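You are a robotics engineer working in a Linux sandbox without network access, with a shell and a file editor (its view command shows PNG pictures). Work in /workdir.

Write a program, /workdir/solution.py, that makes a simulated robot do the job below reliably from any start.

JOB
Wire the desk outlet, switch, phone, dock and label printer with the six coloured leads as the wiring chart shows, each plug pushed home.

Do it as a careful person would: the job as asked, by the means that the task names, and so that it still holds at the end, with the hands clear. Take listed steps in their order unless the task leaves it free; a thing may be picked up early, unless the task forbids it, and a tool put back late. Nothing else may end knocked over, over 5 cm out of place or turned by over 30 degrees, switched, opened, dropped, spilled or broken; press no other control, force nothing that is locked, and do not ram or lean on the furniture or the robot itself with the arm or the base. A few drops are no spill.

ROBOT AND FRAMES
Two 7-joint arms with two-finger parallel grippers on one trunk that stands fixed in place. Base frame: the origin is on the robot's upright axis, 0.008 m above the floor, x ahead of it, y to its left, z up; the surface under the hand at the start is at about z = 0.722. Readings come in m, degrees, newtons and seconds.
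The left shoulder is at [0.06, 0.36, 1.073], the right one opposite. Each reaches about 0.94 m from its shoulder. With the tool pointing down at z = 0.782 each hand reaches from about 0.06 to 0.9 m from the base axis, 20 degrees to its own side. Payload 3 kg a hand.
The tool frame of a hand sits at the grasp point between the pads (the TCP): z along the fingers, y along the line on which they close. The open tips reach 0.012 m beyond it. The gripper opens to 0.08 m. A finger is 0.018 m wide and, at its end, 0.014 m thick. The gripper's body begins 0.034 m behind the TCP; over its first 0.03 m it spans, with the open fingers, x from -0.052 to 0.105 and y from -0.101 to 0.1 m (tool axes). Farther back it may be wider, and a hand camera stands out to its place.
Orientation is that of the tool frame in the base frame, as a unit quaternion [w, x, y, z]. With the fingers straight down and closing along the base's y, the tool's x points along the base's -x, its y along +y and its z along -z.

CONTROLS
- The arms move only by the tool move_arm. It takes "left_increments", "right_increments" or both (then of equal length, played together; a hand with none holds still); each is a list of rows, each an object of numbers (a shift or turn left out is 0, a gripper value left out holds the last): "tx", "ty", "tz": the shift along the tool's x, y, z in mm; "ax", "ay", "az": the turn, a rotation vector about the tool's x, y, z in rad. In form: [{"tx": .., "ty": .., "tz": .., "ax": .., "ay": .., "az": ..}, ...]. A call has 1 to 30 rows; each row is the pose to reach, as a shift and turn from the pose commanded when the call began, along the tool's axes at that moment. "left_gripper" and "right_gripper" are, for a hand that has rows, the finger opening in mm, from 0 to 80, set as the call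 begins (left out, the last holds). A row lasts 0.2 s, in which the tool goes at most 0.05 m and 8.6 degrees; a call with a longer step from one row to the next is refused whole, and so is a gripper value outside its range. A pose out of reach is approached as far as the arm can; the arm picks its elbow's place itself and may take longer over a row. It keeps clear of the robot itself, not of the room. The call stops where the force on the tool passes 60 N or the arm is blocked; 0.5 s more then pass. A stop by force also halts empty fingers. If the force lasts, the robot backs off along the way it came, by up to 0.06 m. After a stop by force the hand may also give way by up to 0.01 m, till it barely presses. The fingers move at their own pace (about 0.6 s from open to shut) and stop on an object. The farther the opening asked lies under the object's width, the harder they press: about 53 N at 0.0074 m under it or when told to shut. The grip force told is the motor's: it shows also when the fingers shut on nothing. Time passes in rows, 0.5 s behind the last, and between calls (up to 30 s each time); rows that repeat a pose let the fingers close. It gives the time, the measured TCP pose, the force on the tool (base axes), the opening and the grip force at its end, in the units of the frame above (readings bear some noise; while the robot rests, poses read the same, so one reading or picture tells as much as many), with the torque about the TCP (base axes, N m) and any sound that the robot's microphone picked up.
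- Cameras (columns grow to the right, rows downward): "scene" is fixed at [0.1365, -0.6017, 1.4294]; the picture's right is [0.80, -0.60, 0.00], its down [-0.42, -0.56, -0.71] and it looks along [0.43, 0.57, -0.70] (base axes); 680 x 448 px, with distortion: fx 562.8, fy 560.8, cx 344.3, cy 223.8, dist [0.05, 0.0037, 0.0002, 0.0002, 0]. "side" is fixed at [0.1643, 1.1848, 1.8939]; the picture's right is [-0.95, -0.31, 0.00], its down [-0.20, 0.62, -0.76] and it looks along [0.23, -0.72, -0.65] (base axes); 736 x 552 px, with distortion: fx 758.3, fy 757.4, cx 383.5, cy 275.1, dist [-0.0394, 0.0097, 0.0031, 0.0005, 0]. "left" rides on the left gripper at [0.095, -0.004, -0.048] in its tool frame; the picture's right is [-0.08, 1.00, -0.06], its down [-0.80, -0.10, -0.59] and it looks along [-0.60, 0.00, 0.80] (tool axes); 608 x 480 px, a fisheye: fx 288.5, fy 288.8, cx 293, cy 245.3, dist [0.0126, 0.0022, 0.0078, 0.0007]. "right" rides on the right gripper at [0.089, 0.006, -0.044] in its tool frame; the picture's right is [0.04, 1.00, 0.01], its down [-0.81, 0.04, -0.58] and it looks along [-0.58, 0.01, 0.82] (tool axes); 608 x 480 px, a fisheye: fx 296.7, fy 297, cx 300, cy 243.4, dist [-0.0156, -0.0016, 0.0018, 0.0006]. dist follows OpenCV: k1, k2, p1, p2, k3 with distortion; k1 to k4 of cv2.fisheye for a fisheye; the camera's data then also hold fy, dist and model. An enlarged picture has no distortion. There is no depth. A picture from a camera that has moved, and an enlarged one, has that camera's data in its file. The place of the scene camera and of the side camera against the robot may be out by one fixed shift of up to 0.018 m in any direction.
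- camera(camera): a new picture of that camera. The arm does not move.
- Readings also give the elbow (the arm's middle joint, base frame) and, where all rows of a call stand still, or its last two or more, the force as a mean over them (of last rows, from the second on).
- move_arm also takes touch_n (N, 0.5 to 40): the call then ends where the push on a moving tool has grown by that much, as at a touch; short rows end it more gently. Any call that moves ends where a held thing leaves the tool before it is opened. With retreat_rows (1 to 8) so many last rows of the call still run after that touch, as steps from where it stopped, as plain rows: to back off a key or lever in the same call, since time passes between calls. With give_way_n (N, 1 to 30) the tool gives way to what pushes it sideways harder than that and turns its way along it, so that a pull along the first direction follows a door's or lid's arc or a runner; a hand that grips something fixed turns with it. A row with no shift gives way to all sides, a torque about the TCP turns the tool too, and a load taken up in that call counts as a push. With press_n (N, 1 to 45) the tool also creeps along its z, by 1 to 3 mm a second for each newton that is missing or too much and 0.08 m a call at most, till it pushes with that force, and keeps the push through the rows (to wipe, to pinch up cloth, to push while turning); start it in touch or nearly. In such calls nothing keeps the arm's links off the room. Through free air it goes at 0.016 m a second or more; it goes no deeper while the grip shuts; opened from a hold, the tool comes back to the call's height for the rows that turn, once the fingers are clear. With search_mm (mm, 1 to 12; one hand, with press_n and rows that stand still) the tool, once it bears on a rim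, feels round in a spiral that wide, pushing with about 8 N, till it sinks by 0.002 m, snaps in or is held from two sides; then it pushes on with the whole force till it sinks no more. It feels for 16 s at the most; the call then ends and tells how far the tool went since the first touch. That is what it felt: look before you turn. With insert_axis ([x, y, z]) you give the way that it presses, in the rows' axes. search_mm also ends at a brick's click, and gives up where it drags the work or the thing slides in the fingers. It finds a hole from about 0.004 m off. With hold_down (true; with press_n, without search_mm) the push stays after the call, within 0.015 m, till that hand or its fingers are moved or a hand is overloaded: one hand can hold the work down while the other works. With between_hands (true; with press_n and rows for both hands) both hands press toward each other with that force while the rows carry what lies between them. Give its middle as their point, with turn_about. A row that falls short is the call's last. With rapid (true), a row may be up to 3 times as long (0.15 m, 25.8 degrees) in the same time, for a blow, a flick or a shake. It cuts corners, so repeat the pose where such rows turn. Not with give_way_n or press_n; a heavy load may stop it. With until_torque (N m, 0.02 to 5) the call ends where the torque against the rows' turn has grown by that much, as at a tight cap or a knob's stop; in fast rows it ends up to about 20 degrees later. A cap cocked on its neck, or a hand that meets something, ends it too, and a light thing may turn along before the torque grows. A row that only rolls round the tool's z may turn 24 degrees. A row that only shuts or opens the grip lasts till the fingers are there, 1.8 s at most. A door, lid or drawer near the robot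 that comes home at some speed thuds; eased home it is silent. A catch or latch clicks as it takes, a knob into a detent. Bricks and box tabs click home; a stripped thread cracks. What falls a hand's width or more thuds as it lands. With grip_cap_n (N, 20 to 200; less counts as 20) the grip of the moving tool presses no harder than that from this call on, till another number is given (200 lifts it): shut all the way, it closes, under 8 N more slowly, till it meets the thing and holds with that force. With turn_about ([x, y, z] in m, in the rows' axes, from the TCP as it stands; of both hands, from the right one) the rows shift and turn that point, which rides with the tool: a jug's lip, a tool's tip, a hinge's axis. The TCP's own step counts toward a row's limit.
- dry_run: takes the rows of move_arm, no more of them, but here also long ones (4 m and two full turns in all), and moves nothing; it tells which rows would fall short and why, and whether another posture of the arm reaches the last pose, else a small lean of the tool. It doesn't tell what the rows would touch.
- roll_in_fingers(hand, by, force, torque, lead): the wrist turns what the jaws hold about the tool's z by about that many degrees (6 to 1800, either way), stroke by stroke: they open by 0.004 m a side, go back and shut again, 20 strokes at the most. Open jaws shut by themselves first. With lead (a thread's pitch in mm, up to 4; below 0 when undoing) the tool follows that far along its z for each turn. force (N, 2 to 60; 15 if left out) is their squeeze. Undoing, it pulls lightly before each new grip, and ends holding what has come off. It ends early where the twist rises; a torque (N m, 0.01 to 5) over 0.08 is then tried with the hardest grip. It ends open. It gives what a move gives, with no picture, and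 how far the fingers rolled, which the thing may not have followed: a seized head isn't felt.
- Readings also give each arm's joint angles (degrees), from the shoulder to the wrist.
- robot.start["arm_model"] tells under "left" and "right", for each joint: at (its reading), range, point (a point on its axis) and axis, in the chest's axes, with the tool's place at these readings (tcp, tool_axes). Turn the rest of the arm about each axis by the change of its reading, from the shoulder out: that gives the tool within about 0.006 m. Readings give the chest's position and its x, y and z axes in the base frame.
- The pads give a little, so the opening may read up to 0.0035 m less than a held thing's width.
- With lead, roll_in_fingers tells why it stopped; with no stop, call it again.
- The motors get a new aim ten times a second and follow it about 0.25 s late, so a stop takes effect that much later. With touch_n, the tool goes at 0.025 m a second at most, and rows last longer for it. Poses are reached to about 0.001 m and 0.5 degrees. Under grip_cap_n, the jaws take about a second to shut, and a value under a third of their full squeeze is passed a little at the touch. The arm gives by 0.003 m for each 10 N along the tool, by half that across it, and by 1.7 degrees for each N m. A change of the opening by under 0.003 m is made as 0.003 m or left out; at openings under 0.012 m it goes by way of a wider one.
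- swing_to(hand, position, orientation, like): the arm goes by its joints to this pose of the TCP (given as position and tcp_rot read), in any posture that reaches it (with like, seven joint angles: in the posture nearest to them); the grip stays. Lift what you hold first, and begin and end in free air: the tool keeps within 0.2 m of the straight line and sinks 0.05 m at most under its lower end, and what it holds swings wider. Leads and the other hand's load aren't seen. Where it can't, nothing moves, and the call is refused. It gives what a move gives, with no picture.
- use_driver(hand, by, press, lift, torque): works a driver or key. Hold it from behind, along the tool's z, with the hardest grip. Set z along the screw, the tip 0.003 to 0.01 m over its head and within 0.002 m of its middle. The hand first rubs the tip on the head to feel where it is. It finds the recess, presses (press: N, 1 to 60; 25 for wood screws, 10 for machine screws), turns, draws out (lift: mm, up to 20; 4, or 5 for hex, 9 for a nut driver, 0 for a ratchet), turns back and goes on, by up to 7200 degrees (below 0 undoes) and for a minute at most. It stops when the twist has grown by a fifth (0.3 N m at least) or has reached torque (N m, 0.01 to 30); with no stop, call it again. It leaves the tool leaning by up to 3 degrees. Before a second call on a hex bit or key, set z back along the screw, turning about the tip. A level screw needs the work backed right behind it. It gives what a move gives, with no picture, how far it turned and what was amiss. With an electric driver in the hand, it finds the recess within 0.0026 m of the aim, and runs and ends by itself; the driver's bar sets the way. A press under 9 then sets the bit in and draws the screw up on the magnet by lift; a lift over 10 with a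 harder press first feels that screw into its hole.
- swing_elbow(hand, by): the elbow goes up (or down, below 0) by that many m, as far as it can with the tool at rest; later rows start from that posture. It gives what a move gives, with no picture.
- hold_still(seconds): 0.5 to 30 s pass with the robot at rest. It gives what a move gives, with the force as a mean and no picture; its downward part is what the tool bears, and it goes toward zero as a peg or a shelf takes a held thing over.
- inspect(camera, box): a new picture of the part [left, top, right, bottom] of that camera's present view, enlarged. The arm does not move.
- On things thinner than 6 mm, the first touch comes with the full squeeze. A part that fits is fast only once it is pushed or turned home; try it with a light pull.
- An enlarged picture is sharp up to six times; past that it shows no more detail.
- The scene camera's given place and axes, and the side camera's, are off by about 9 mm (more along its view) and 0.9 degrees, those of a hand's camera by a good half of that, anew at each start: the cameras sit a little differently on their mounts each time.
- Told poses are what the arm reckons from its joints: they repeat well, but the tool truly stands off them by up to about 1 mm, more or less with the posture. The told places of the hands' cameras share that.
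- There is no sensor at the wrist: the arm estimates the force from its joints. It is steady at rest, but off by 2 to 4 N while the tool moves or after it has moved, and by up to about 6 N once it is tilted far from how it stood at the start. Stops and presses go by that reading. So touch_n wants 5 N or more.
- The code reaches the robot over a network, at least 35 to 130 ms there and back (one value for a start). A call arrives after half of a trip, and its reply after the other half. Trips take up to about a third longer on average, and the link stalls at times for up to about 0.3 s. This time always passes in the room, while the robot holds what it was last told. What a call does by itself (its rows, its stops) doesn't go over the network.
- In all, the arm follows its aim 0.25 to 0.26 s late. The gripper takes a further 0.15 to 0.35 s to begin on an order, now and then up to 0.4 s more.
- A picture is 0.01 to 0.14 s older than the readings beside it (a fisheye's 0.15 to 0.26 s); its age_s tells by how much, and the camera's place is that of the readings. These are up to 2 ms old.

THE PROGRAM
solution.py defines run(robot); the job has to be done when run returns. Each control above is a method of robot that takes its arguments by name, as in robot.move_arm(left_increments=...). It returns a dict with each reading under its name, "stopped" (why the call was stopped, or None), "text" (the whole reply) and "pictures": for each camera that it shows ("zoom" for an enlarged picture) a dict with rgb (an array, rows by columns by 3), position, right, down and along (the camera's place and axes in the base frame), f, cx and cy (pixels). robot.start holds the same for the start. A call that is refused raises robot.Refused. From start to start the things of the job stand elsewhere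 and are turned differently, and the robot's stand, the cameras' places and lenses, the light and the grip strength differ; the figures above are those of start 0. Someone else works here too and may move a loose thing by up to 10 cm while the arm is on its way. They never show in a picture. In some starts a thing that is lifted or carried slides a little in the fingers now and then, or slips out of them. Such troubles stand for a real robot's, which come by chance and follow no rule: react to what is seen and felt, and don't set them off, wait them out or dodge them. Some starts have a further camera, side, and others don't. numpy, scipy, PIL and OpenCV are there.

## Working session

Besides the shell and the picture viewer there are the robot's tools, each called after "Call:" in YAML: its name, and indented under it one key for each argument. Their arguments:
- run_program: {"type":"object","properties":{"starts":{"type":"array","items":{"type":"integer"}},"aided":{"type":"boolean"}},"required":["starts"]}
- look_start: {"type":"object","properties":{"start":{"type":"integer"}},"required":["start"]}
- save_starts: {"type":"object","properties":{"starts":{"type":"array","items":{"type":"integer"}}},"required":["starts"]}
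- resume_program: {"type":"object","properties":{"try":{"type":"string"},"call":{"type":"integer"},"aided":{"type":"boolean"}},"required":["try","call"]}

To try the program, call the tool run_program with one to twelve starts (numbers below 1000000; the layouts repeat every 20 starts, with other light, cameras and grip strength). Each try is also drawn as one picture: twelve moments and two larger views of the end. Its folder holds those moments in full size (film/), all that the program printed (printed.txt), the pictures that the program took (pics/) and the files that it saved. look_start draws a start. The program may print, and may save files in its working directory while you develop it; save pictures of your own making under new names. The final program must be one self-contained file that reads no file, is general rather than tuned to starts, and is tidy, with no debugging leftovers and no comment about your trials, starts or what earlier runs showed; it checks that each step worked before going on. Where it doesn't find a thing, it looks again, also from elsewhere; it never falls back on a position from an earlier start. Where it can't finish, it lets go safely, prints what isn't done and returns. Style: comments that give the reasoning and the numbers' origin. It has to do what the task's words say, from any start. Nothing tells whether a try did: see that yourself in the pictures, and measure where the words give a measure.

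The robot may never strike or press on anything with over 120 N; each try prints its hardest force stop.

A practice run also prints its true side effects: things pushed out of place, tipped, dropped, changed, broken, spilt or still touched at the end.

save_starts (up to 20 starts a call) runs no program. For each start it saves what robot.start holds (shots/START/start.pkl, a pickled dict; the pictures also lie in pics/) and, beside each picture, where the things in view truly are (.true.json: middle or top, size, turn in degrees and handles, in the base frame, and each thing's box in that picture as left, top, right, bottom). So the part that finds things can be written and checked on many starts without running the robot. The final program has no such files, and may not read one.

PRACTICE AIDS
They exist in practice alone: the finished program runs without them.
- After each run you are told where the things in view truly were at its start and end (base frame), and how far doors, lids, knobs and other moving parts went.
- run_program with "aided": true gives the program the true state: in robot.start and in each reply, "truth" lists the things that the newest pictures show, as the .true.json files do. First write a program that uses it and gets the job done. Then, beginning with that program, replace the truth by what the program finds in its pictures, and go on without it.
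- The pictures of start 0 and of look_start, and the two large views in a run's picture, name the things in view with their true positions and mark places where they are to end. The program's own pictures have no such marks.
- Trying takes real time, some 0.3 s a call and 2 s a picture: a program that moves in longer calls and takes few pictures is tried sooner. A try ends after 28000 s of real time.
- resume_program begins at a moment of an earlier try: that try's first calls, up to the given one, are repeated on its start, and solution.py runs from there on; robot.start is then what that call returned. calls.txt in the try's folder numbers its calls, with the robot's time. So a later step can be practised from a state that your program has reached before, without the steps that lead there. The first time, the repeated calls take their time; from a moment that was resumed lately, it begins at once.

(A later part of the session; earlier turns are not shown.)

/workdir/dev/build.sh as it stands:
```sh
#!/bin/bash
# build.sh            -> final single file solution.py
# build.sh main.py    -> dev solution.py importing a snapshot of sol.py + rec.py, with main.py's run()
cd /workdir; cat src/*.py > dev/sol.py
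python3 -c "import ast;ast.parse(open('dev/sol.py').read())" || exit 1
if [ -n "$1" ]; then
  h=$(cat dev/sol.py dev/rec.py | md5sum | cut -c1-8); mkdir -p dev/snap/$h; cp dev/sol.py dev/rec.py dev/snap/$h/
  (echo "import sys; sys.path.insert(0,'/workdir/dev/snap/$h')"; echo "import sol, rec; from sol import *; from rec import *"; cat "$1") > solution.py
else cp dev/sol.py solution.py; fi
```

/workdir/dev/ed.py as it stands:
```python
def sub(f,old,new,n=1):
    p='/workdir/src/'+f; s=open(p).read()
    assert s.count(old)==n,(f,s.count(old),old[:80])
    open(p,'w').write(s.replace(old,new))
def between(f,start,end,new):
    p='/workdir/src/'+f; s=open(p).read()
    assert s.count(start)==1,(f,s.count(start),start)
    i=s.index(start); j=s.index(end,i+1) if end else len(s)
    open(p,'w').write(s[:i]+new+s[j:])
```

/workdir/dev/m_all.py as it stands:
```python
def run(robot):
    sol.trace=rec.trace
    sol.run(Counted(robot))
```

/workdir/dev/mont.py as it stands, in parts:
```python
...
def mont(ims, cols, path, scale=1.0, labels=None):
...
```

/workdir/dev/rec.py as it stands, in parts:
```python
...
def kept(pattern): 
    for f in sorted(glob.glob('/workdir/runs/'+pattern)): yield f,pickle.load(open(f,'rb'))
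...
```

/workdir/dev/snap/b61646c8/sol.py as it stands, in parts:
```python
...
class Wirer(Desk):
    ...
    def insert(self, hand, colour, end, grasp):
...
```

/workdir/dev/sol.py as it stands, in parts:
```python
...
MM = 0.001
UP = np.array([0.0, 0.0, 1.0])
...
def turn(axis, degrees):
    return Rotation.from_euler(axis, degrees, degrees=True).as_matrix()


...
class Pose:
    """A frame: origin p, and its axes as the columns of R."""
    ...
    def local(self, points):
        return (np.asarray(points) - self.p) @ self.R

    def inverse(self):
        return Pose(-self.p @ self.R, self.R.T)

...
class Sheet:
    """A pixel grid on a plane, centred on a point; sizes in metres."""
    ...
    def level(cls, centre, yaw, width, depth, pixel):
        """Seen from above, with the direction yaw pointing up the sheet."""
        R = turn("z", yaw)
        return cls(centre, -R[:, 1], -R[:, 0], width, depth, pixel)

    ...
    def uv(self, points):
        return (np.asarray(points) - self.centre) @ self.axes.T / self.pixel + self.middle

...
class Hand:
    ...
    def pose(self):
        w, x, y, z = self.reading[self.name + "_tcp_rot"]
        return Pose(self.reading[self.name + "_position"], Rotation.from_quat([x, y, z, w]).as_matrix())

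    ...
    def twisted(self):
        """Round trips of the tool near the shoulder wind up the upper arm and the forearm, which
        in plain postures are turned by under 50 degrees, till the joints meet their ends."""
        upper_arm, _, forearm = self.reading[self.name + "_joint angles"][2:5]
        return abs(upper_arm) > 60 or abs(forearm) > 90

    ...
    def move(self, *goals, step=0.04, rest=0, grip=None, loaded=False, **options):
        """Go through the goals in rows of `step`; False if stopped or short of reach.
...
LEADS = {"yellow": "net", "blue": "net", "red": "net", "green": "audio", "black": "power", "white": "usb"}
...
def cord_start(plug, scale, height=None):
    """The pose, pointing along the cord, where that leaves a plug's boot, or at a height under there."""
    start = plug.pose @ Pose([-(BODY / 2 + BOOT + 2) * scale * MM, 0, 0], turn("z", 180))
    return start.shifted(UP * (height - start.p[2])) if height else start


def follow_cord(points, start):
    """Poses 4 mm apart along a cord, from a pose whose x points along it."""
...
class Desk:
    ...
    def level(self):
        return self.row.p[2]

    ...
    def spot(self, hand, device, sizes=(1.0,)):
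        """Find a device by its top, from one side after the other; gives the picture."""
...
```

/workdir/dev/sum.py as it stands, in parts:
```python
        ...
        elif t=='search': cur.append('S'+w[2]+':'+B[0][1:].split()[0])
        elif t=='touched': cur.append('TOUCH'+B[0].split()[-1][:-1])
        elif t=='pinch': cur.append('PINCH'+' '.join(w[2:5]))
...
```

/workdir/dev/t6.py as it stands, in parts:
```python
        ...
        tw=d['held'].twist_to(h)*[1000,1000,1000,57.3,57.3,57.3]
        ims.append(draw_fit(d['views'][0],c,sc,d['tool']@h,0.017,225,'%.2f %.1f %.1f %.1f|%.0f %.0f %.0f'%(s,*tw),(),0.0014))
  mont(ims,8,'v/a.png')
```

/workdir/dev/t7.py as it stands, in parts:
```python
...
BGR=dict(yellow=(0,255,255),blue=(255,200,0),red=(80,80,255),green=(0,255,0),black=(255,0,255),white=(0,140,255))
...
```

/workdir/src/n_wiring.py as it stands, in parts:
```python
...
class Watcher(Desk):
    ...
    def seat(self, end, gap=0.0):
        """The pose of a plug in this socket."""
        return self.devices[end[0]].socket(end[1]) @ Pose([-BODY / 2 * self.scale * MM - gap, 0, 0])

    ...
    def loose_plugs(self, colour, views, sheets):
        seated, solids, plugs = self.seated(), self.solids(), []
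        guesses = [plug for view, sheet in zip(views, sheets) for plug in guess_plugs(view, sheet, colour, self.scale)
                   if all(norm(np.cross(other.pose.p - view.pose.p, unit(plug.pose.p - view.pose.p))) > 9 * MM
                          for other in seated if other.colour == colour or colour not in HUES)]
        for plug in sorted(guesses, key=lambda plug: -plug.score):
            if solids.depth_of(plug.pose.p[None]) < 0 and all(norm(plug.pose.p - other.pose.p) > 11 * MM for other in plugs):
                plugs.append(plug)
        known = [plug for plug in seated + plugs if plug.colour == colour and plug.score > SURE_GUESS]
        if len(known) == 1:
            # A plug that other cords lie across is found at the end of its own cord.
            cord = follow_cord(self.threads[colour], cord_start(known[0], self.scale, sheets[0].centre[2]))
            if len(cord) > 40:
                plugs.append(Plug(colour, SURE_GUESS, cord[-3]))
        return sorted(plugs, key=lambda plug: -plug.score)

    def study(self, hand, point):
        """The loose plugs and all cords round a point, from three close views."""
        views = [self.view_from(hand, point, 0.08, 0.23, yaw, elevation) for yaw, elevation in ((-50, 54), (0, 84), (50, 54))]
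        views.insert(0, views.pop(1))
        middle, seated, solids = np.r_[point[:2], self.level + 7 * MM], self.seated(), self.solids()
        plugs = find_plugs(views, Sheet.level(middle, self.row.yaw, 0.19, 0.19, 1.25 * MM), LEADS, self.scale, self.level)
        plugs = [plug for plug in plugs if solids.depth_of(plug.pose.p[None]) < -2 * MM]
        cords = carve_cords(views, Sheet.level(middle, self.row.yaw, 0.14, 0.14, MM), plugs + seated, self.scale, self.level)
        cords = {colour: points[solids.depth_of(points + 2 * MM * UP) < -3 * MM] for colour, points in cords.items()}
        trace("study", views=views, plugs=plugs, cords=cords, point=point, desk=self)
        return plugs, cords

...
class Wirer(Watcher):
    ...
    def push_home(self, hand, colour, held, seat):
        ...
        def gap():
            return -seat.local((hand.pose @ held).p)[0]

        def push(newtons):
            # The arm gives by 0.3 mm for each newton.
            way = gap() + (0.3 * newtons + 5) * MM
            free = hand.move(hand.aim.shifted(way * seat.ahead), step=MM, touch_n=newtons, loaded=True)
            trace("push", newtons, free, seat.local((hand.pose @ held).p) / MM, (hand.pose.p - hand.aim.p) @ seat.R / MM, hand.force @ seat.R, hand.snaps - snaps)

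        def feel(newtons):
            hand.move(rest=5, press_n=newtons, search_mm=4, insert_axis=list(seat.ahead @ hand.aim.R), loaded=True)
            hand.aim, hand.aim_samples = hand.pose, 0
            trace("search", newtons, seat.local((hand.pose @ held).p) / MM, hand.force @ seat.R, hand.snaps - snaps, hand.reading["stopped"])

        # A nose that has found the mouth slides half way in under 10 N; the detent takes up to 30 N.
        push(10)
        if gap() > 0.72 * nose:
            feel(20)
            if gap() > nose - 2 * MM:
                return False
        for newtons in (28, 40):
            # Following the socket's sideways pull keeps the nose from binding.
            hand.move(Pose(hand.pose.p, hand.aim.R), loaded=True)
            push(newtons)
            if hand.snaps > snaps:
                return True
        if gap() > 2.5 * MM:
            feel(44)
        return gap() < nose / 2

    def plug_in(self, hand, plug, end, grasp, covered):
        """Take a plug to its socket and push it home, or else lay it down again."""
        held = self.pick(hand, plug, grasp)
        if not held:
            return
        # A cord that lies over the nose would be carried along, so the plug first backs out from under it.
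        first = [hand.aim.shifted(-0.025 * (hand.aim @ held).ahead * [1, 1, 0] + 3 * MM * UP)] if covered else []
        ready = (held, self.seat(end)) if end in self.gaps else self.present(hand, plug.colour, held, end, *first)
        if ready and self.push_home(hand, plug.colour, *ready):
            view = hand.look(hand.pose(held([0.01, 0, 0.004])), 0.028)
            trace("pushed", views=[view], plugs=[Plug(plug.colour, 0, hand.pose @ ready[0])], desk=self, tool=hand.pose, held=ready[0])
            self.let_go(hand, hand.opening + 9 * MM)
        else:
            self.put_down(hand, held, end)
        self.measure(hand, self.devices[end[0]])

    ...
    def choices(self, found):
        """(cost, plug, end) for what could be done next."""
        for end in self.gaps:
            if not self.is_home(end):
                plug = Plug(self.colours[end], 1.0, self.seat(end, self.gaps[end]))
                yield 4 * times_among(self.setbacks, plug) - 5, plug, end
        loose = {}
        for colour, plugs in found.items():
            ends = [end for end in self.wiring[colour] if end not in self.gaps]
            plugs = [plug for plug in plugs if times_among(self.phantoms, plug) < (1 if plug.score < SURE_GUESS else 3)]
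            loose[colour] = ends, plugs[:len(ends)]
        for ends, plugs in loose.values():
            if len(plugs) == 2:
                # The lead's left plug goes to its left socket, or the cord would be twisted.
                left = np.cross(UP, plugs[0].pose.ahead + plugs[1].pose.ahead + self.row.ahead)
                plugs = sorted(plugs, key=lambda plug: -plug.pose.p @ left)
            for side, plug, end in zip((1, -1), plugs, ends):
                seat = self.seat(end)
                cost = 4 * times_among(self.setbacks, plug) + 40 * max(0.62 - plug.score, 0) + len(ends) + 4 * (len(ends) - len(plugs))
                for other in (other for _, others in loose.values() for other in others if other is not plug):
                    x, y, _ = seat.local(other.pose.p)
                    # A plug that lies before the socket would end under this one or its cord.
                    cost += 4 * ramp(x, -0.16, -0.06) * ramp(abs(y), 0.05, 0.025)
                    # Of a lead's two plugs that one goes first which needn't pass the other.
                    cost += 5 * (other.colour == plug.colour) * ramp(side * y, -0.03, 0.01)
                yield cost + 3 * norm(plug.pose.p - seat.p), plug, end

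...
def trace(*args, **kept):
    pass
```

```bash
cd /workdir && cat > /tmp/e.py <<'E'
import sys; sys.path.insert(0,'dev')
from ed import *
between('n_wiring.py','        def feel(newtons):','    def plug_in(','''        def press(newtons, *way, **options):
            hand.move(*way, step=MM, rest=3, press_n=newtons, insert_axis=list(seat.ahead @ hand.aim.R), loaded=True, **options)
            hand.aim, hand.aim_samples = hand.pose, 0
            trace("search" if options else "rock", newtons, seat.local((hand.pose @ held).p) / MM, hand.force @ seat.R, hand.reading["stopped"], hand.snaps - snaps)

        def rock(newtons):
            # A nose that has wedged askew slides on when the plug is rocked about the mouth.
            mouth = seat @ Pose([BODY / 2 * self.scale * MM, 0, 0])
            press(newtons, *(mouth @ Pose(R=turn("y", pitch) @ turn("z", yaw)) @ mouth.inverse() @ hand.aim
                             for pitch, yaw in ((0, 0), (6, 0), (-6, 0), (0, 3), (0, -3), (0, 0))))

        # A nose that has found the mouth slides half way in under 10 N; the detent takes up to 30 N.
        push(10)
        if gap() > 0.72 * nose:
            press(20, search_mm=4)
            if gap() > nose - 2 * MM:
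                return False
        for shove, newtons in ((push, 28), (rock, 25), (push, 40), (rock, 42)):
            if hand.snaps == snaps:
                shove(newtons)
        # The snap comes up to 1.5 mm before the end.
        push(22)
        return hand.snaps > snaps or gap() < nose / 2

''')
sub('n_wiring.py','''            # The arm gives by 0.3 mm for each newton.
''','''            # Following the socket's sideways pull keeps the nose from binding.
            if newtons > 10:
                hand.move(Pose(hand.pose.p, hand.aim.R), loaded=True)
            # The arm gives by 0.3 mm for each newton.
''')
E
python3 /tmp/e.py 2>&1 | tail
sed -i "s/        elif t=='touched'/        elif t=='rock': cur.append('R'+w[2]+':'+B[0][1:].split()[0]+('*' if w[-1]!='0' else ''))\n        elif t=='touched'/" dev/sum.py
python3 dev/sum.py 017_start23 | grep -E "whi|red" | head -12 | cut -c1-150; grep -n " scan " runs/017_start23/log.txt | head -12 | sed -E 's/(yel|blu|gre|bla|red)[0-9.]+\[[^]]*\] ?//g' | cut -c1-200; cat dev/t12.py dev/t14.py
```

```text
272 whi PRIN0 #40 [-86,-408,5][-21,2,-1]c2.8l15 X
322 red PHON2 #51 [-114,-477,6][-11,0,2]c0.1l8 h0.58#54 10:-4.6 28:-0.3* =>-0.1(0.79) 
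364 red DOCK0 #58 [-104,-419,6][-86,1,4]c0.0l22 h0.64#61 10:-5.9 28:-0.0* =>-0.3(0.80) 
401 whi PRIN0 #66 [-66,-288,7][-37,10,-0]cov c8.5l30 X
509 whi DOCK2 #86 [-74,-258,5][-47,0,0]cov c8.2l22 X
601 whi PRIN0 #106 [-73,-257,5][-46,2,2]cov c9.7l22 #108 PINCH32 [2.2 0.0] GRIP1.70/5.00 CARRYSTOP X
638 whi DOCK2 #111 [-105,-269,10][18,-5,1]cov c6.0l15 X
645 whi PRIN0 #114 [-191,-406,5][-33,0,-0]c0.0l22 h0.68#117 10:0.2* 28:2.2* =>-0.0(0.82) 
685 whi DOCK2 #121 [-45,-284,27][3,-4,-40]cov NO GRASP X
692 whi DOCK2 #123 [-66,-236,9][-122,-2,-13]cov NO GRASP #125 PINCH10 None #126 X
711 whi DOCK2 #128 [-71,-252,20][-131,-5,-2]cov NO GRASP #130 PINCH18 [15.7 9.4] X
732 whi DOCK2 #133 [-17,-261,5][5,0,-9]cov NO GRASP X
17:132|922s scan #8 whi0.78[-87,-408,7] whi0.70[-108,-268,7]
34:172|1028s scan #16 whi0.78[-87,-409,7] whi0.71[-107,-268,7]
55:222|1184s scan #27 whi0.78[-86,-408,7] whi0.71[-108,-268,7] whi0.47[-161,-72,7]
71:261|1289s scan #35 whi0.78[-87,-408,7] whi0.71[-108,-267,7] whi0.49[-162,-72,7]
97:322|1457s scan #49 whi0.78[-87,-408,7] whi0.70[-107,-268,7] whi0.55[-166,-74,7]
113:364|1601s scan #57 whi0.76[-89,-370,7] whi0.72[-81,-260,7] whi0.54[-163,-73,7]
128:401|1722s scan #64 whi0.73[-74,-259,7] whi0.56[-68,-295,7] whi0.54[-163,-74,7]
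141:436|1830s scan #71 whi0.72[-74,-258,7] whi0.56[-60,-287,7] whi0.54[-165,-74,7]
156:472|1926s scan #78 whi0.73[-75,-258,7] whi0.56[-57,-290,7] whi0.53[-166,-75,7]
171:509|2034s scan #85 whi0.72[-74,-259,7] whi0.56[-56,-290,7] whi0.50[-137,-237,7]
191:555|2172s scan #95 whi0.71[-74,-258,7] whi0.56[-61,-287,7] whi0.48[-136,-237,7]
212:601|2352s scan #104 whi0.66[-71,-261,7] whi0.55[-72,-248,7] whi0.52[-132,-240,7]
import sys; sys.path.insert(0,'/workdir/dev')
from rec import *; from sol import *; from mont import mont
from fits import get
ims=[]
size=int(sys.argv[1]); cols=int(sys.argv[2])
for a in sys.argv[3:]:
    if 'start' in a: run=a; continue
    n,*k=a.split('.'); V=get(run,n)['views']
    for v in ([V[int(i)] for i in k] or V):
        im=cv2.resize(v.rgb[::-1,::-1,::-1].copy(),(size,size),interpolation=cv2.INTER_AREA); im=np.clip(im*(140/np.median(im)),0,255).astype(np.uint8); cv2.putText(im,f'{run[9:]}#{a}',(2,12),0,0.42,(0,255,255),1); ims.append(im)
mont(ims,cols,'/workdir/v/a.png')
import sys; sys.path.insert(0,'/workdir/dev')
from rec import *; from sol import *; import sol; from mont import mont
cv2.setNumThreads(1)
from t7 import BGR
ims=[]; stat={}
for f,d in kept(sys.argv[1]):
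    w=d['desk']; V=d['views']; ys=(0.14,-0.14,-0.42)
    if w.row.local(V[0].pose.p)[1]<-0.14: ys=ys[::-1]
    S=[Sheet.level(w.row([-0.14,y,7*MM]),w.row.yaw,0.36,0.32,1.25*MM) for y in ys]
    for c in LEADS:
        known=[p for p in w.seated()+d['plugs'] if p.colour==c and p.score>0.58]
        if len(known)!=2 or known[1].score==1: continue
        T=np.concatenate([cord_points(v,s,c) for v,s in zip(V,S)])
        cord=follow_cord(T,cord_start(known[0],w.scale,S[0].centre[2]))
        e=norm(cord[max(len(cord)-3,0)].p-known[1].pose.p); stat.setdefault(c,[]).append('%d/%d'%(e*1000,len(cord)))
        if e>0.035 and len(ims)<15:
            sh=Sheet.level(w.row([-0.14,w.row.local(known[0].pose.p+known[1].pose.p-w.row.p)[1]/2,0]),w.row.yaw,0.36,0.32,1.2*MM)
            im=np.zeros((*sh.shape,3),np.uint8)
            for u in sh.uv(T).astype(int): cv2.circle(im,u,0,BGR[c])
            for p in cord: cv2.circle(im,sh.uv(p.p).astype(int),1,(255,255,255),-1)
            cv2.circle(im,sh.uv(known[1].pose.p).astype(int),8,(255,255,255)); cv2.putText(im,f[23:34],(2,12),0,0.4,(0,255,255)); ims.append(im)
for c in stat: print(c,*stat[c])
mont(ims,5,'/workdir/v/a.png')
```

```bash
cd /workdir && python3 dev/t12.py 400 3 017_start23 8 64 2>&1 | tail -3
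```

```text
(no output)
```

View /workdir/v/a.png

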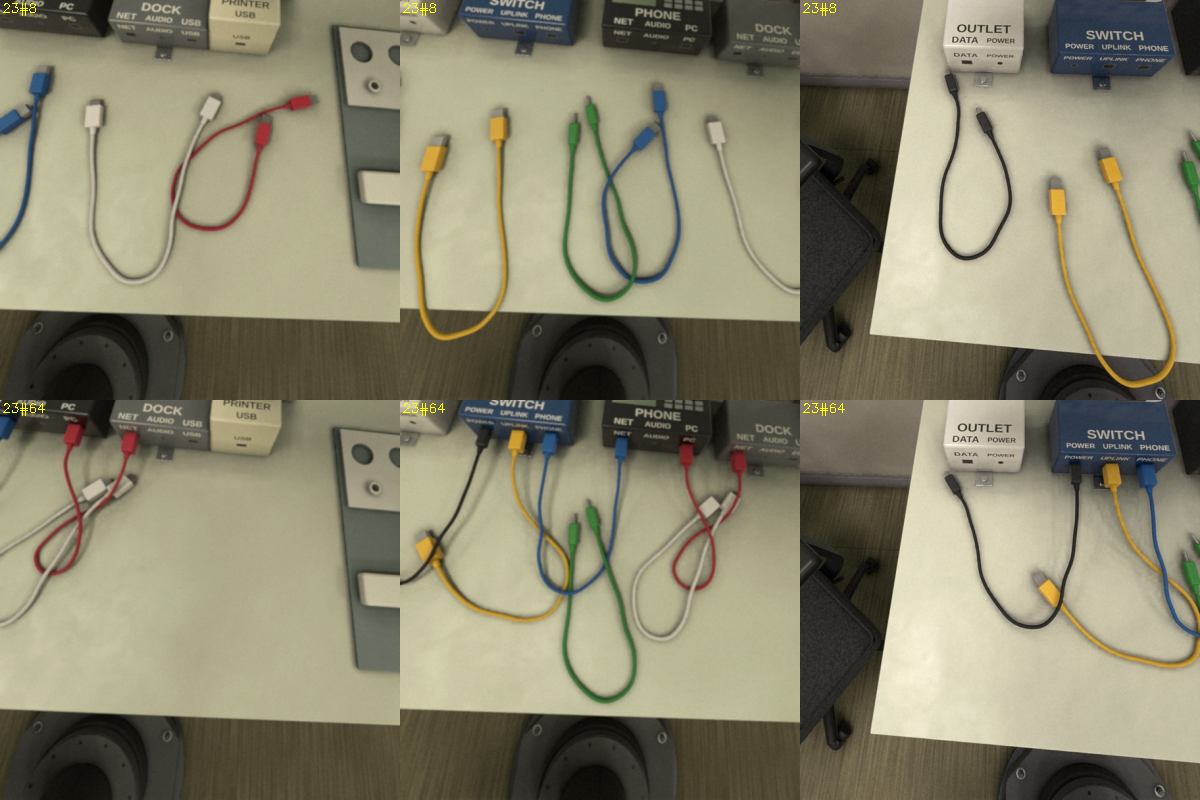

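```bash
cd /workdir && cat > /tmp/e.py <<'E'
import sys; sys.path.insert(0,'dev')
from ed import *
sub('n_wiring.py','''                # The lead's left plug goes to its left socket, or the cord would be twisted.
                left = np.cross(UP, plugs[0].pose.ahead + plugs[1].pose.ahead + self.row.ahead)
                plugs = sorted(plugs, key=lambda plug: -plug.pose.p @ left)
''','''                # The lead's left plug goes to its left socket, or the cord would be twisted.
                plugs = sorted(plugs, key=self.leftness, reverse=True)
''')
sub('n_wiring.py','''            cord = follow_cord(self.threads[colour], cord_start(known[0], self.scale, sheets[0].centre[2]))
''','''            cord = self.cord_of(known[0])
''')
sub('n_wiring.py','''    def study(self, hand, point):''','''    def cord_of(self, plug):
        return follow_cord(self.threads[plug.colour], cord_start(plug, self.scale, self.level + 7 * MM))

    def leftness(self, plug):
        """From a loop's left plug the cord runs anticlockwise; where it can't be followed, the place tells."""
        way = np.array([spot.p for spot in self.cord_of(plug)]) - plug.pose.p
        area = np.cross(way[:-1], way[1:])[:, 2].sum() / 2
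        return area + 0.02 * self.row.local(plug.pose([-0.04, 0, 0]))[1]

    def study(self, hand, point):''')
E
python3 /tmp/e.py 2>&1 | tail; dev/build.sh dev/m_all.py; cat > dev/t16.py <<'E'
import sys; sys.path.insert(0,'/workdir/dev')
from rec import *; from sol import *; import sol; from mont import mont
from t7 import BGR
ims=[]; n=0; seen=set()
for f,d in kept(sys.argv[1]):
    w=d['desk']
    for c in LEADS:
        if any(e in w.gaps for e in w.wiring[c]): continue
        P=[p for p in d['plugs'] if p.colour==c][:2]
        if len(P)<2: continue
        key=(f[:26],c,tuple(np.rint((P[0].pose.p+P[1].pose.p)[:2]*25)))
        if key in seen: continue
        seen.add(key); n+=1
        left=np.cross(UP,P[0].pose.ahead+P[1].pose.ahead+w.row.ahead)
        old=sorted(P,key=lambda p:-p.pose.p@left); L=[w.leftness(p) for p in old]
        if L[0]-L[1]<0.006 and len(ims)<20:
            sh=Sheet.level(w.row([-0.16,w.row.local(P[0].pose.p+P[1].pose.p-w.row.p)[1]/2,0]),w.row.yaw,0.36,0.36,1.4*MM)
            im=np.zeros((*sh.shape,3),np.uint8)
            for u in sh.uv(w.threads[c]).astype(int): cv2.circle(im,u,0,BGR[c])
            for p,col in zip(old,((255,255,255),(255,0,255))):
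                for s in w.cord_of(p): cv2.circle(im,sh.uv(s.p).astype(int),1,col,-1)
                cv2.circle(im,sh.uv(p.pose.p).astype(int),8,col)
            cv2.putText(im,f[23:34]+' %.0f %.0f'%(L[0]*1e3,L[1]*1e3),(2,12),0,0.4,(0,255,255)); ims.append(im)
print(n,len(ims)); mont(ims,5,'/workdir/v/a.png')
E
python3 dev/t16.py '017_*/keep/*scan*' 2>&1 | tail
```

```text
87 20
```

View /workdir/v/a.png

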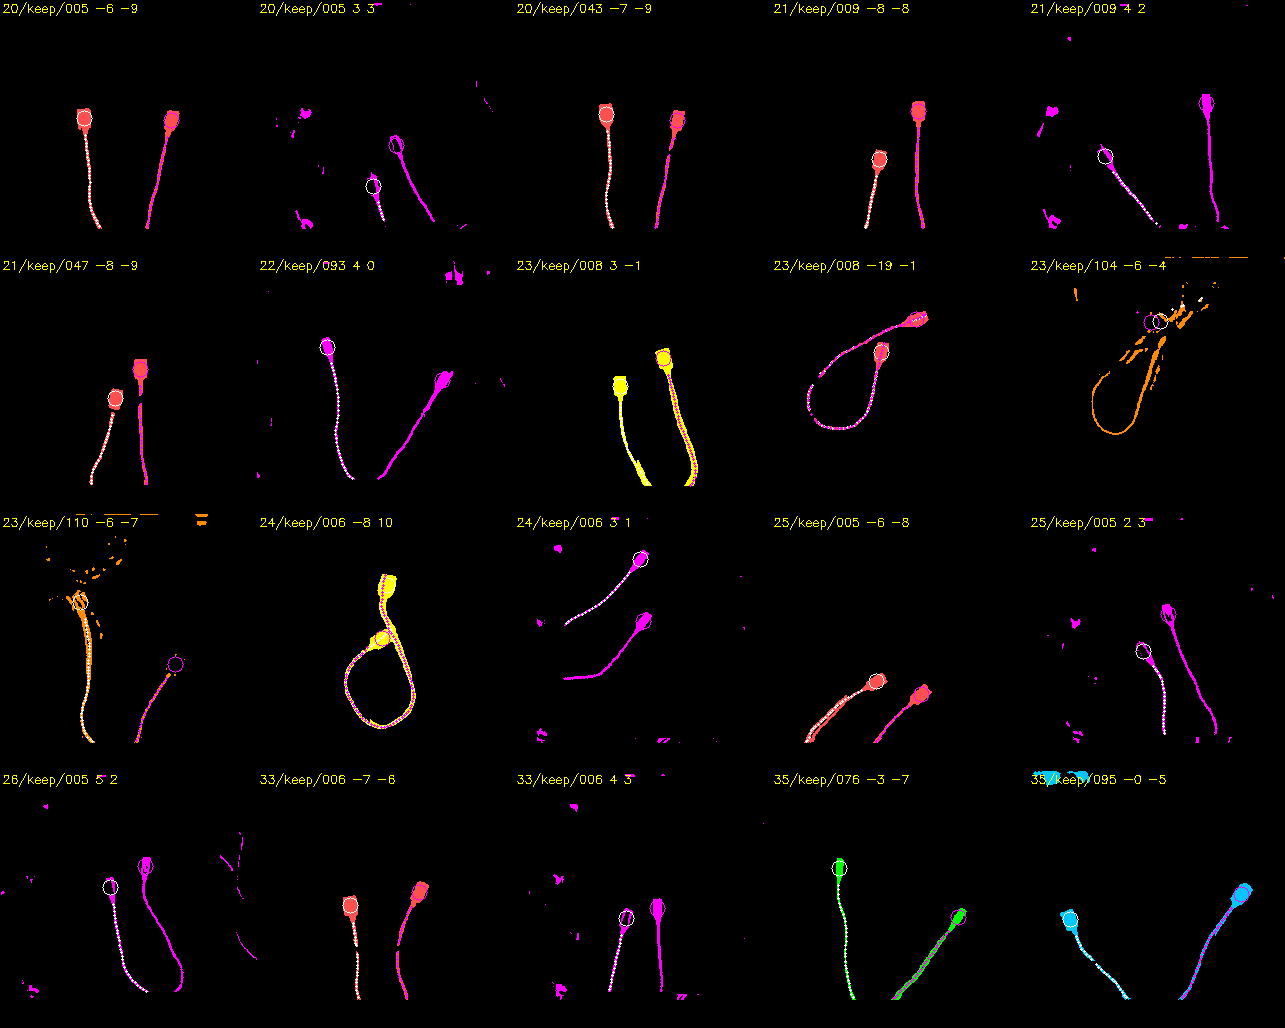

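```bash
cd /workdir && cat > /tmp/e.py <<'E'
import sys; sys.path.insert(0,'dev')
from ed import *
sub('n_wiring.py','''                plugs = sorted(plugs, key=self.leftness, reverse=True)
''','''                plugs = self.left_first(*plugs)
''')
between('n_wiring.py','''    def leftness(self, plug):''','''    def study(self, hand, point):''','''    def left_first(self, one, other):
        """A lead's plugs in the order in which its loop, traced half way from each, runs anticlockwise."""
        loop = np.array([spot.p for spot in (one.pose, *self.cord_of(one)[:40], *self.cord_of(other)[39::-1], other.pose)])
        return (one, other) if np.cross(loop, np.roll(loop, -1, 0))[:, 2].sum() > 0 else (other, one)

''')
E
python3 /tmp/e.py 2>&1 | tail; dev/build.sh dev/m_all.py; sed -i 's/L=\[w.leftness(p) for p in old\]/L=[float(w.left_first(*old)[0] is old[0]),0]/' dev/t16.py; python3 dev/t16.py '017_*/keep/*scan*' 2>&1 | tail
```

```text
87 2
```

View /workdir/v/a.png

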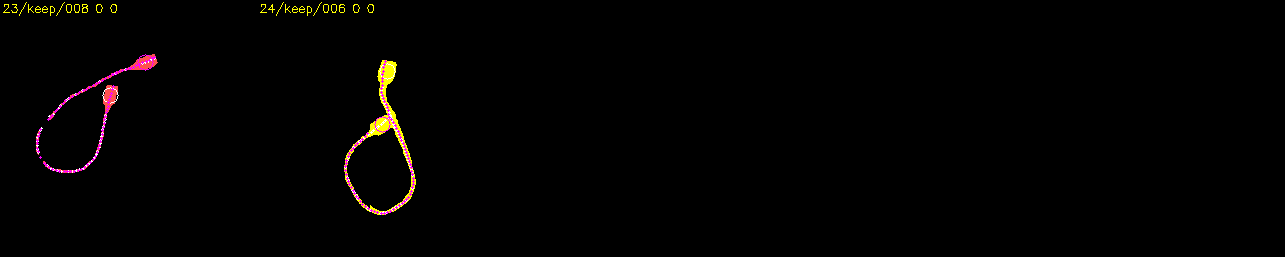

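Call:
run_program:
  starts: [43,44,45,47,49,50,51,52]

```text
start 43: the program ran to its end; ended at 1547 s after 740 calls; force stops 0; side effects: none; picture: runs/021_start43/film.png
truly, at the start (base frame, m): yellow lead middle [0.478, 0.061, 0.726]; yellow plug middle [0.573, 0.103, 0.729], turned -96.0 degrees; yellow plug middle [0.598, 0.034, 0.729], turned -87.0 degrees; black lead middle [0.603, 0.205, 0.725]; black plug middle [0.726, 0.206, 0.728], turned -88.0 degrees; black plug middle [0.688, 0.163, 0.728], turned -92.0 degrees; blue lead middle [0.491, -0.133, 0.727]; blue plug middle [0.574, -0.144, 0.729], turned -130.0 degrees; blue plug middle [0.61, -0.177, 0.729], turned -105.0 degrees; green lead middle [0.485, -0.073, 0.726]; green plug middle [0.583, -0.053, 0.728], turned -98.0 degrees; green plug middle [0.604, -0.077, 0.728], turned -82.0 degrees; red lead middle [0.482, -0.397, 0.726]; red plug middle [0.549, -0.5, 0.729], turned -159.0 degrees; red plug middle [0.503, -0.491, 0.729], turned -151.0 degrees; white lead middle [0.454, -0.288, 0.726]
truly, at the end (base frame, m): yellow lead middle [0.621, 0.115, 0.737]; yellow plug middle [0.738, 0.182, 0.751], turned -101.0 degrees; yellow plug middle [0.705, 0.01, 0.751], turned -101.0 degrees; black lead middle [0.617, 0.123, 0.736]; black plug middle [0.728, 0.142, 0.751], turned -101.0 degrees; black plug middle [0.711, 0.051, 0.751], turned -101.0 degrees; blue lead middle [0.592, -0.101, 0.741]; blue plug middle [0.683, -0.124, 0.751], turned 80.0 degrees; blue plug middle [0.697, -0.031, 0.751], turned 79.0 degrees; green lead middle [0.562, -0.206, 0.739]; green plug middle [0.675, -0.167, 0.751], turned -101.0 degrees; green plug middle [0.641, -0.319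, 0.751], turned -102.0 degrees; red lead middle [0.581, -0.181, 0.742]; red plug middle [0.666, -0.209, 0.751], turned -101.0 degrees; red plug middle [0.648, -0.279, 0.751], turned -102.0 degrees; white lead middle [0.522, -0.374, 0.737]
All twelve plugs are home.

start 44: the program ran to its end; ended at 1584 s after 750 calls; force stops 1, the hardest at 61 N; side effects: none; picture: runs/021_start44/film.png
truly, at the start (base frame, m): yellow lead middle [0.419, 0.117, 0.729]; yellow plug middle [0.474, 0.121, 0.729], turned -137.0 degrees; yellow plug middle [0.552, 0.116, 0.73], turned -106.0 degrees; black lead middle [0.454, 0.325, 0.725]; black plug middle [0.563, 0.258, 0.728], turned -131.0 degrees; black plug middle [0.489, 0.236, 0.728], turned -129.0 degrees; blue lead middle [0.475, -0.152, 0.727]; blue plug middle [0.528, -0.064, 0.729], turned -68.0 degrees; blue plug middle [0.592, -0.109, 0.729], turned -53.0 degrees; green lead middle [0.437, -0.053, 0.725]; green plug middle [0.51, 0.024, 0.728], turned -48.0 degrees; green plug middle [0.555, -0.028, 0.728], turned -68.0 degrees; red lead middle [0.472, -0.408, 0.726]; red plug middle [0.532, -0.32, 0.729], turned -59.0 degrees; red plug middle [0.601, -0.391, 0.729], turned -60.0 degrees; white lead middle [0.487, -0.144, 0.727]
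truly, at the end (base frame, m): yellow lead middle [0.51, 0.189, 0.738]; yellow plug middle [0.603, 0.288, 0.751], turned -85.0 degrees; yellow plug middle [0.618, 0.113, 0.752], turned -86.0 degrees; black lead middle [0.514, 0.171, 0.736]; black plug middle [0.605, 0.247, 0.751], turned -87.0 degrees; black plug middle [0.613, 0.155, 0.751], turned -85.0 degrees; blue lead middle [0.521, 0.0, 0.737]; blue plug middle [0.621, 0.07, 0.751], turned -85.0 degrees; blue plug middle [0.633, -0.037, 0.751], turned -85.0 degrees; green lead middle [0.536, -0.161, 0.736]; green plug middle [0.637, -0.082, 0.751], turned -85.0 degrees; green plug middle [0.646, -0.221, 0.752], turned -85.0 degrees; red lead middle [0.534, -0.156, 0.737]; red plug middle [0.64, -0.126, 0.751], turned -86.0 degrees; red plug middle [0.642, -0.18, 0.752], turned -85.0 degrees; white lead middle [0.556, -0.287, 0.738]
All twelve plugs are home.

start 45: the program ran to its end; ended at 1633 s after 771 calls; force stops 6, the hardest at 65 N; side effects: none; picture: runs/021_start45/film.png
truly, at the start (base frame, m): yellow lead middle [0.366, 0.31, 0.727]; yellow plug middle [0.479, 0.333, 0.731], turned -103.0 degrees; yellow plug middle [0.469, 0.293, 0.731], turned -74.0 degrees; black lead middle [0.318, 0.385, 0.727]; black plug middle [0.379, 0.454, 0.73], turned -48.0 degrees; black plug middle [0.437, 0.429, 0.73], turned -63.0 degrees; blue lead middle [0.417, 0.052, 0.727]; blue plug middle [0.505, 0.124, 0.731], turned -66.0 degrees; blue plug middle [0.529, 0.069, 0.731], turned -66.0 degrees; green lead middle [0.441, 0.157, 0.727]; green plug middle [0.477, 0.25, 0.729], turned -38.0 degrees; green plug middle [0.57, 0.2, 0.729], turned -64.0 degrees; red lead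 middle [0.344, -0.066, 0.725]; red plug middle [0.437, -0.095, 0.731], turned -141.0 degrees; red plug middle [0.43, -0.158, 0.731], turned -128.0 degrees; white lead middle [0.429, 0.004, 0.729]
truly, at the end (base frame, m): yellow lead middle [0.453, 0.365, 0.738]; yellow plug middle [0.537, 0.473, 0.754], turned -79.0 degrees; yellow plug middle [0.569, 0.299, 0.754], turned -82.0 degrees; black lead middle [0.447, 0.374, 0.74]; black plug middle [0.543, 0.429, 0.754], turned -80.0 degrees; black plug middle [0.56, 0.341, 0.754], turned -79.0 degrees; blue lead middle [0.48, 0.188, 0.739]; blue plug middle [0.577, 0.255, 0.754], turned -80.0 degrees; blue plug middle [0.595, 0.162, 0.754], turned -80.0 degrees; green lead middle [0.513, 0.032, 0.738]; green plug middle [0.604, 0.117, 0.754], turned -80.0 degrees; green plug middle [0.63, -0.031, 0.754], turned -80.0 degrees; red lead middle [0.51, 0.02, 0.74]; red plug middle [0.612, 0.072, 0.754], turned -80.0 degrees; red plug middle [0.622, 0.01, 0.754], turned -80.0 degrees; white lead middle [0.541, -0.144, 0.739]
All twelve plugs are home.

start 47: the program ran to its end; ended at 1261 s after 642 calls; force stops 0; side effects: none; picture: runs/021_start47/film.png
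truly, at the start (base frame, m): yellow lead middle [0.613, 0.124, 0.724]; yellow plug middle [0.745, 0.161, 0.728], turned -85.0 degrees; yellow plug middle [0.686, 0.046, 0.728], turned -88.0 degrees; black lead middle [0.629, 0.269, 0.724]; black plug middle [0.748, 0.274, 0.727], turned -100.0 degrees; black plug middle [0.716, 0.202, 0.727], turned -111.0 degrees; blue lead middle [0.549, -0.164, 0.724]; blue plug middle [0.61, -0.103, 0.728], turned -83.0 degrees; blue plug middle [0.684, -0.147, 0.728], turned -76.0 degrees; green lead middle [0.499, -0.064, 0.724]; green plug middle [0.597, -0.012, 0.726], turned -62.0 degrees; green plug middle [0.614, -0.085, 0.726], turned -93.0 degrees; red lead middle [0.52, -0.419, 0.724]; red plug middle [0.592, -0.362, 0.728], turned -74.0 degrees; red plug middle [0.654, -0.433, 0.728], turned -90.0 degrees; white lead middle [0.563, -0.248, 0.724]
truly, at the end (base frame, m): yellow lead middle [0.66, 0.175, 0.736]; yellow plug middle [0.771, 0.249, 0.749], turned -96.0 degrees; yellow plug middle [0.75, 0.074, 0.749], turned -96.0 degrees; black lead middle [0.654, 0.177, 0.735]; black plug middle [0.764, 0.207, 0.75], turned -96.0 degrees; black plug middle [0.754, 0.116, 0.749], turned -97.0 degrees; blue lead middle [0.643, -0.028, 0.736]; blue plug middle [0.746, 0.032, 0.749], turned -96.0 degrees; blue plug middle [0.741, -0.044, 0.75], turned -96.0 degrees; green lead middle [0.624, -0.153, 0.737]; green plug middle [0.736, -0.087, 0.75], turned -97.0 degrees; green plug middle [0.712, -0.259, 0.75], turned -97.0 degrees; red lead middle [0.62, -0.152, 0.734]; red plug middle [0.731, -0.131, 0.749], turned -96.0 degrees; red plug middle [0.716, -0.219, 0.75], turned -97.0 degrees; white lead middle [0.597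, -0.332, 0.735]
All twelve plugs are home.

start 49: the program ran to its end; ended at 1916 s after 925 calls; force stops 2, the hardest at 61 N; side effects: none; picture: runs/021_start49/film.png
truly, at the start (base frame, m): yellow lead middle [0.366, 0.247, 0.724]; yellow plug middle [0.453, 0.256, 0.727], turned -120.0 degrees; yellow plug middle [0.492, 0.22, 0.727], turned -94.0 degrees; black lead middle [0.389, 0.368, 0.723]; black plug middle [0.507, 0.35, 0.726], turned -113.0 degrees; black plug middle [0.469, 0.3, 0.726], turned -103.0 degrees; blue lead middle [0.43, -0.012, 0.724]; blue plug middle [0.545, 0.033, 0.727], turned -81.0 degrees; blue plug middle [0.531, -0.027, 0.728], turned -76.0 degrees; green lead middle [0.394, 0.105, 0.723]; green plug middle [0.488, 0.131, 0.726], turned -101.0 degrees; green plug middle [0.514, 0.105, 0.726], turned -75.0 degrees; red lead middle [0.396, -0.213, 0.724]; red plug middle [0.471, -0.182, 0.727], turned -129.0 degrees; red plug middle [0.519, -0.203, 0.727], turned -72.0 degrees; white lead middle [0.426, -0.086, 0.724]
truly, at the end (base frame, m): yellow lead middle [0.476, 0.31, 0.738]; yellow plug middle [0.574, 0.405, 0.75], turned -87.0 degrees; yellow plug middle [0.583, 0.229, 0.75], turned -87.0 degrees; black lead middle [0.47, 0.319, 0.735]; black plug middle [0.575, 0.362, 0.75], turned -87.0 degrees; black plug middle [0.579, 0.272, 0.75], turned -87.0 degrees; blue lead middle [0.538, 0.069, 0.743]; blue plug middle [0.585, 0.184, 0.75], turned -85.0 degrees; blue plug middle [0.591, 0.086, 0.75], turned -88.0 degrees; green lead middle [0.491, -0.037, 0.74]; green plug middle [0.594, 0.04, 0.75], turned -87.0 degrees; green plug middle [0.6, -0.106, 0.75], turned -87.0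 degrees; red lead middle [0.487, -0.04, 0.738]; red plug middle [0.595, -0.005, 0.75], turned -88.0 degrees; red plug middle [0.598, -0.065, 0.75], turned -87.0 degrees; white lead middle [0.501, -0.206, 0.734]
All twelve plugs are home.

start 50: the program ran to its end; ended at 1443 s after 712 calls; force stops 0; side effects: none; picture: runs/021_start50/film.png
truly, at the start (base frame, m): yellow lead middle [0.501, 0.127, 0.732]; yellow plug middle [0.614, 0.137, 0.736], turned -101.0 degrees; yellow plug middle [0.603, 0.078, 0.736], turned -100.0 degrees; black lead middle [0.533, 0.261, 0.732]; black plug middle [0.639, 0.214, 0.735], turned -122.0 degrees; black plug middle [0.606, 0.195, 0.735], turned -109.0 degrees; blue lead middle [0.597, 0.011, 0.733]; blue plug middle [0.716, 0.0, 0.736], turned -151.0 degrees; blue plug middle [0.618, -0.128, 0.736], turned -153.0 degrees; green lead middle [0.569, 0.093, 0.733]; green plug middle [0.71, 0.11, 0.734], turned -92.0 degrees; green plug middle [0.62, 0.032, 0.734], turned -66.0 degrees; red lead middle [0.502, -0.367, 0.732]; red plug middle [0.595, -0.363, 0.736], turned -111.0 degrees; red plug middle [0.621, -0.407, 0.736], turned -102.0 degrees; white lead middle [0.509, -0.258, 0.735]
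truly, at the end (base frame, m): yellow lead middle [0.65, 0.195, 0.746]; yellow plug middle [0.757, 0.279, 0.758], turned -92.0 degrees; yellow plug middle [0.748, 0.103, 0.758], turned -93.0 degrees; black lead middle [0.645, 0.196, 0.743]; black plug middle [0.753, 0.237, 0.758], turned -93.0 degrees; black plug middle [0.748, 0.145, 0.757], turned -93.0 degrees; blue lead middle [0.671, -0.033, 0.751]; blue plug middle [0.746, 0.061, 0.758], turned -92.0 degrees; blue plug middle [0.744, -0.032, 0.758], turned -93.0 degrees; green lead middle [0.633, -0.147, 0.747]; green plug middle [0.742, -0.076, 0.758], turned -93.0 degrees; green plug middle [0.731, -0.231, 0.758], turned -93.0 degrees; red lead middle [0.628, -0.149, 0.743]; red plug middle [0.74, -0.12, 0.758], turned -93.0 degrees; red plug middle [0.733, -0.191, 0.758], turned -93.0 degrees; white lead middle [0.621, -0.32, 0.746]
All twelve plugs are home.

start 51: the program ran to its end; ended at 1225 s after 610 calls; force stops 0; side effects: none; picture: runs/021_start51/film.png
truly, at the start (base frame, m): yellow lead middle [0.526, 0.125, 0.727]; yellow plug middle [0.623, 0.2, 0.729], turned -65.0 degrees; yellow plug middle [0.632, 0.133, 0.729], turned -62.0 degrees; black lead middle [0.419, 0.223, 0.725]; black plug middle [0.487, 0.283, 0.728], turned -97.0 degrees; black plug middle [0.55, 0.217, 0.728], turned -81.0 degrees; blue lead middle [0.463, -0.111, 0.727]; blue plug middle [0.562, -0.098, 0.729], turned -107.0 degrees; blue plug middle [0.578, -0.123, 0.729], turned -70.0 degrees; green lead middle [0.48, 0.039, 0.725]; green plug middle [0.563, 0.039, 0.728], turned -119.0 degrees; green plug middle [0.588, -0.046, 0.728], turned -119.0 degrees; red lead middle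 [0.449, -0.367, 0.725]; red plug middle [0.58, -0.325, 0.729], turned -81.0 degrees; red plug middle [0.525, -0.422, 0.729], turned -66.0 degrees; white lead middle [0.487, -0.142, 0.725]
truly, at the end (base frame, m): yellow lead middle [0.569, 0.198, 0.737]; yellow plug middle [0.673, 0.283, 0.751], turned -91.0 degrees; yellow plug middle [0.67, 0.107, 0.751], turned -92.0 degrees; black lead middle [0.564, 0.188, 0.737]; black plug middle [0.671, 0.241, 0.751], turned -91.0 degrees; black plug middle [0.669, 0.149, 0.751], turned -91.0 degrees; blue lead middle [0.562, 0.008, 0.737]; blue plug middle [0.669, 0.064, 0.751], turned -90.0 degrees; blue plug middle [0.669, -0.043, 0.751], turned -91.0 degrees; green lead middle [0.563, -0.143, 0.736]; green plug middle [0.669, -0.088, 0.751], turned -91.0 degrees; green plug middle [0.663, -0.228, 0.751], turned -91.0 degrees; red lead middle [0.572, -0.203, 0.742]; red plug middle [0.667, -0.133, 0.751], turned -90.0 degrees; red plug middle [0.663, -0.187, 0.751], turned -91.0 degrees; white lead middle [0.569, -0.279, 0.738]
All twelve plugs are home.

start 52: the program ran to its end; ended at 1666 s after 804 calls; force stops 6, the hardest at 97 N; side effects: none; picture: runs/021_start52/film.png
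truly, at the start (base frame, m): yellow lead middle [0.433, 0.014, 0.737]; yellow plug middle [0.538, 0.091, 0.741], turned -63.0 degrees; yellow plug middle [0.515, 0.022, 0.741], turned -33.0 degrees; black lead middle [0.501, 0.219, 0.739]; black plug middle [0.62, 0.228, 0.741], turned -110.0 degrees; black plug middle [0.566, 0.229, 0.74], turned -31.0 degrees; blue lead middle [0.541, -0.13, 0.737]; blue plug middle [0.636, -0.069, 0.741], turned -71.0 degrees; blue plug middle [0.636, -0.091, 0.741], turned -54.0 degrees; green lead middle [0.524, -0.06, 0.737]; green plug middle [0.605, 0.02, 0.739], turned -60.0 degrees; green plug middle [0.634, -0.032, 0.739], turned -60.0 degrees; red lead middle [0.5, -0.347, 0.737]; red plug middle [0.61, -0.326, 0.741], turned -89.0 degrees; red plug middle [0.607, -0.365, 0.741], turned -89.0 degrees; white lead middle [0.521, -0.232, 0.737]
truly, at the end (base frame, m): yellow lead middle [0.583, 0.18, 0.754]; yellow plug middle [0.678, 0.264, 0.762], turned -85.0 degrees; yellow plug middle [0.688, 0.089, 0.762], turned -87.0 degrees; black lead middle [0.576, 0.174, 0.749]; black plug middle [0.679, 0.224, 0.762], turned -87.0 degrees; black plug middle [0.684, 0.13, 0.762], turned -87.0 degrees; blue lead middle [0.59, -0.02, 0.748]; blue plug middle [0.69, 0.049, 0.762], turned -87.0 degrees; blue plug middle [0.701, -0.071, 0.762], turned -87.0 degrees; green lead middle [0.598, -0.183, 0.751]; green plug middle [0.704, -0.114, 0.762], turned -87.0 degrees; green plug middle [0.705, -0.245, 0.762], turned -87.0 degrees; red lead middle [0.596, -0.182, 0.748]; red plug middle [0.705, -0.157, 0.762], turned -87.0 degrees; red plug middle [0.702, -0.206, 0.762], turned -87.0 degrees; white lead middle [0.604,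 -0.337, 0.749]
All twelve plugs are home.
```

```bash
cd /workdir; for s in 44 45 49 52; do echo == $s; grep -E "stopped" runs/021_start$s/moves.txt | grep -v -E "push on the tool|touch|it sank" | sed -E 's/\[[-0-9., ]{40,}\]//' | cut -c1-420; done 2>&1 | head -40;  grep -h -o -E "stopped in row [0-9]+ \([a-z]+ hand\): [a-z ]+" runs/021_*/moves.txt | sed -E 's/.*: //' | sort | uniq -c
```

```text
== 44
== 45
== 49
== 52
517 left 2 {} [0.5495, 0.1494, 0.8516] [11.6, -1.7, -7.2] 0.0105 0.2  ['stops so far: 1, the hardest at 61 N', 'stopped in row 2 (left hand): the force on the tool passed its limit at 61 N (the readings are from after the stop); the commanded pose is now the measured one']
518 left 8 {'left_gripper': 80.0} [0.578, 0.1684, 0.8815] [14.7, -8.3, -10.8] 0.0206 0.2  ['stops so far: 2, the hardest at 95 N', 'stopped in row 4 (left hand): the force on the tool passed its limit at 95 N (the readings are from after the stop); the commanded pose is now the measured one']
520 left 13 {} [0.574, 0.1946, 0.8822] [13.7, -15.2, -14.9] 0.0192 0.0  ['stops so far: 3, the hardest at 95 N', 'stopped in row 4 (left hand): the force on the tool passed its limit at 90 N (the readings are from after the stop); the commanded pose is now the measured one']
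524 left 12 {} [0.5762, 0.2219, 0.8859] [0.9, -2.6, -2.9] 0.0206 0.7  ['stops so far: 5, the hardest at 97 N', 'stopped in row 4 (left hand): the force on the tool passed its limit at 97 N (the readings are from after the stop); the commanded pose is now the measured one']
     17 it sank and bears again
    314 the force on the tool changed by as much as was asked
     14 the force on the tool passed its limit at 
```

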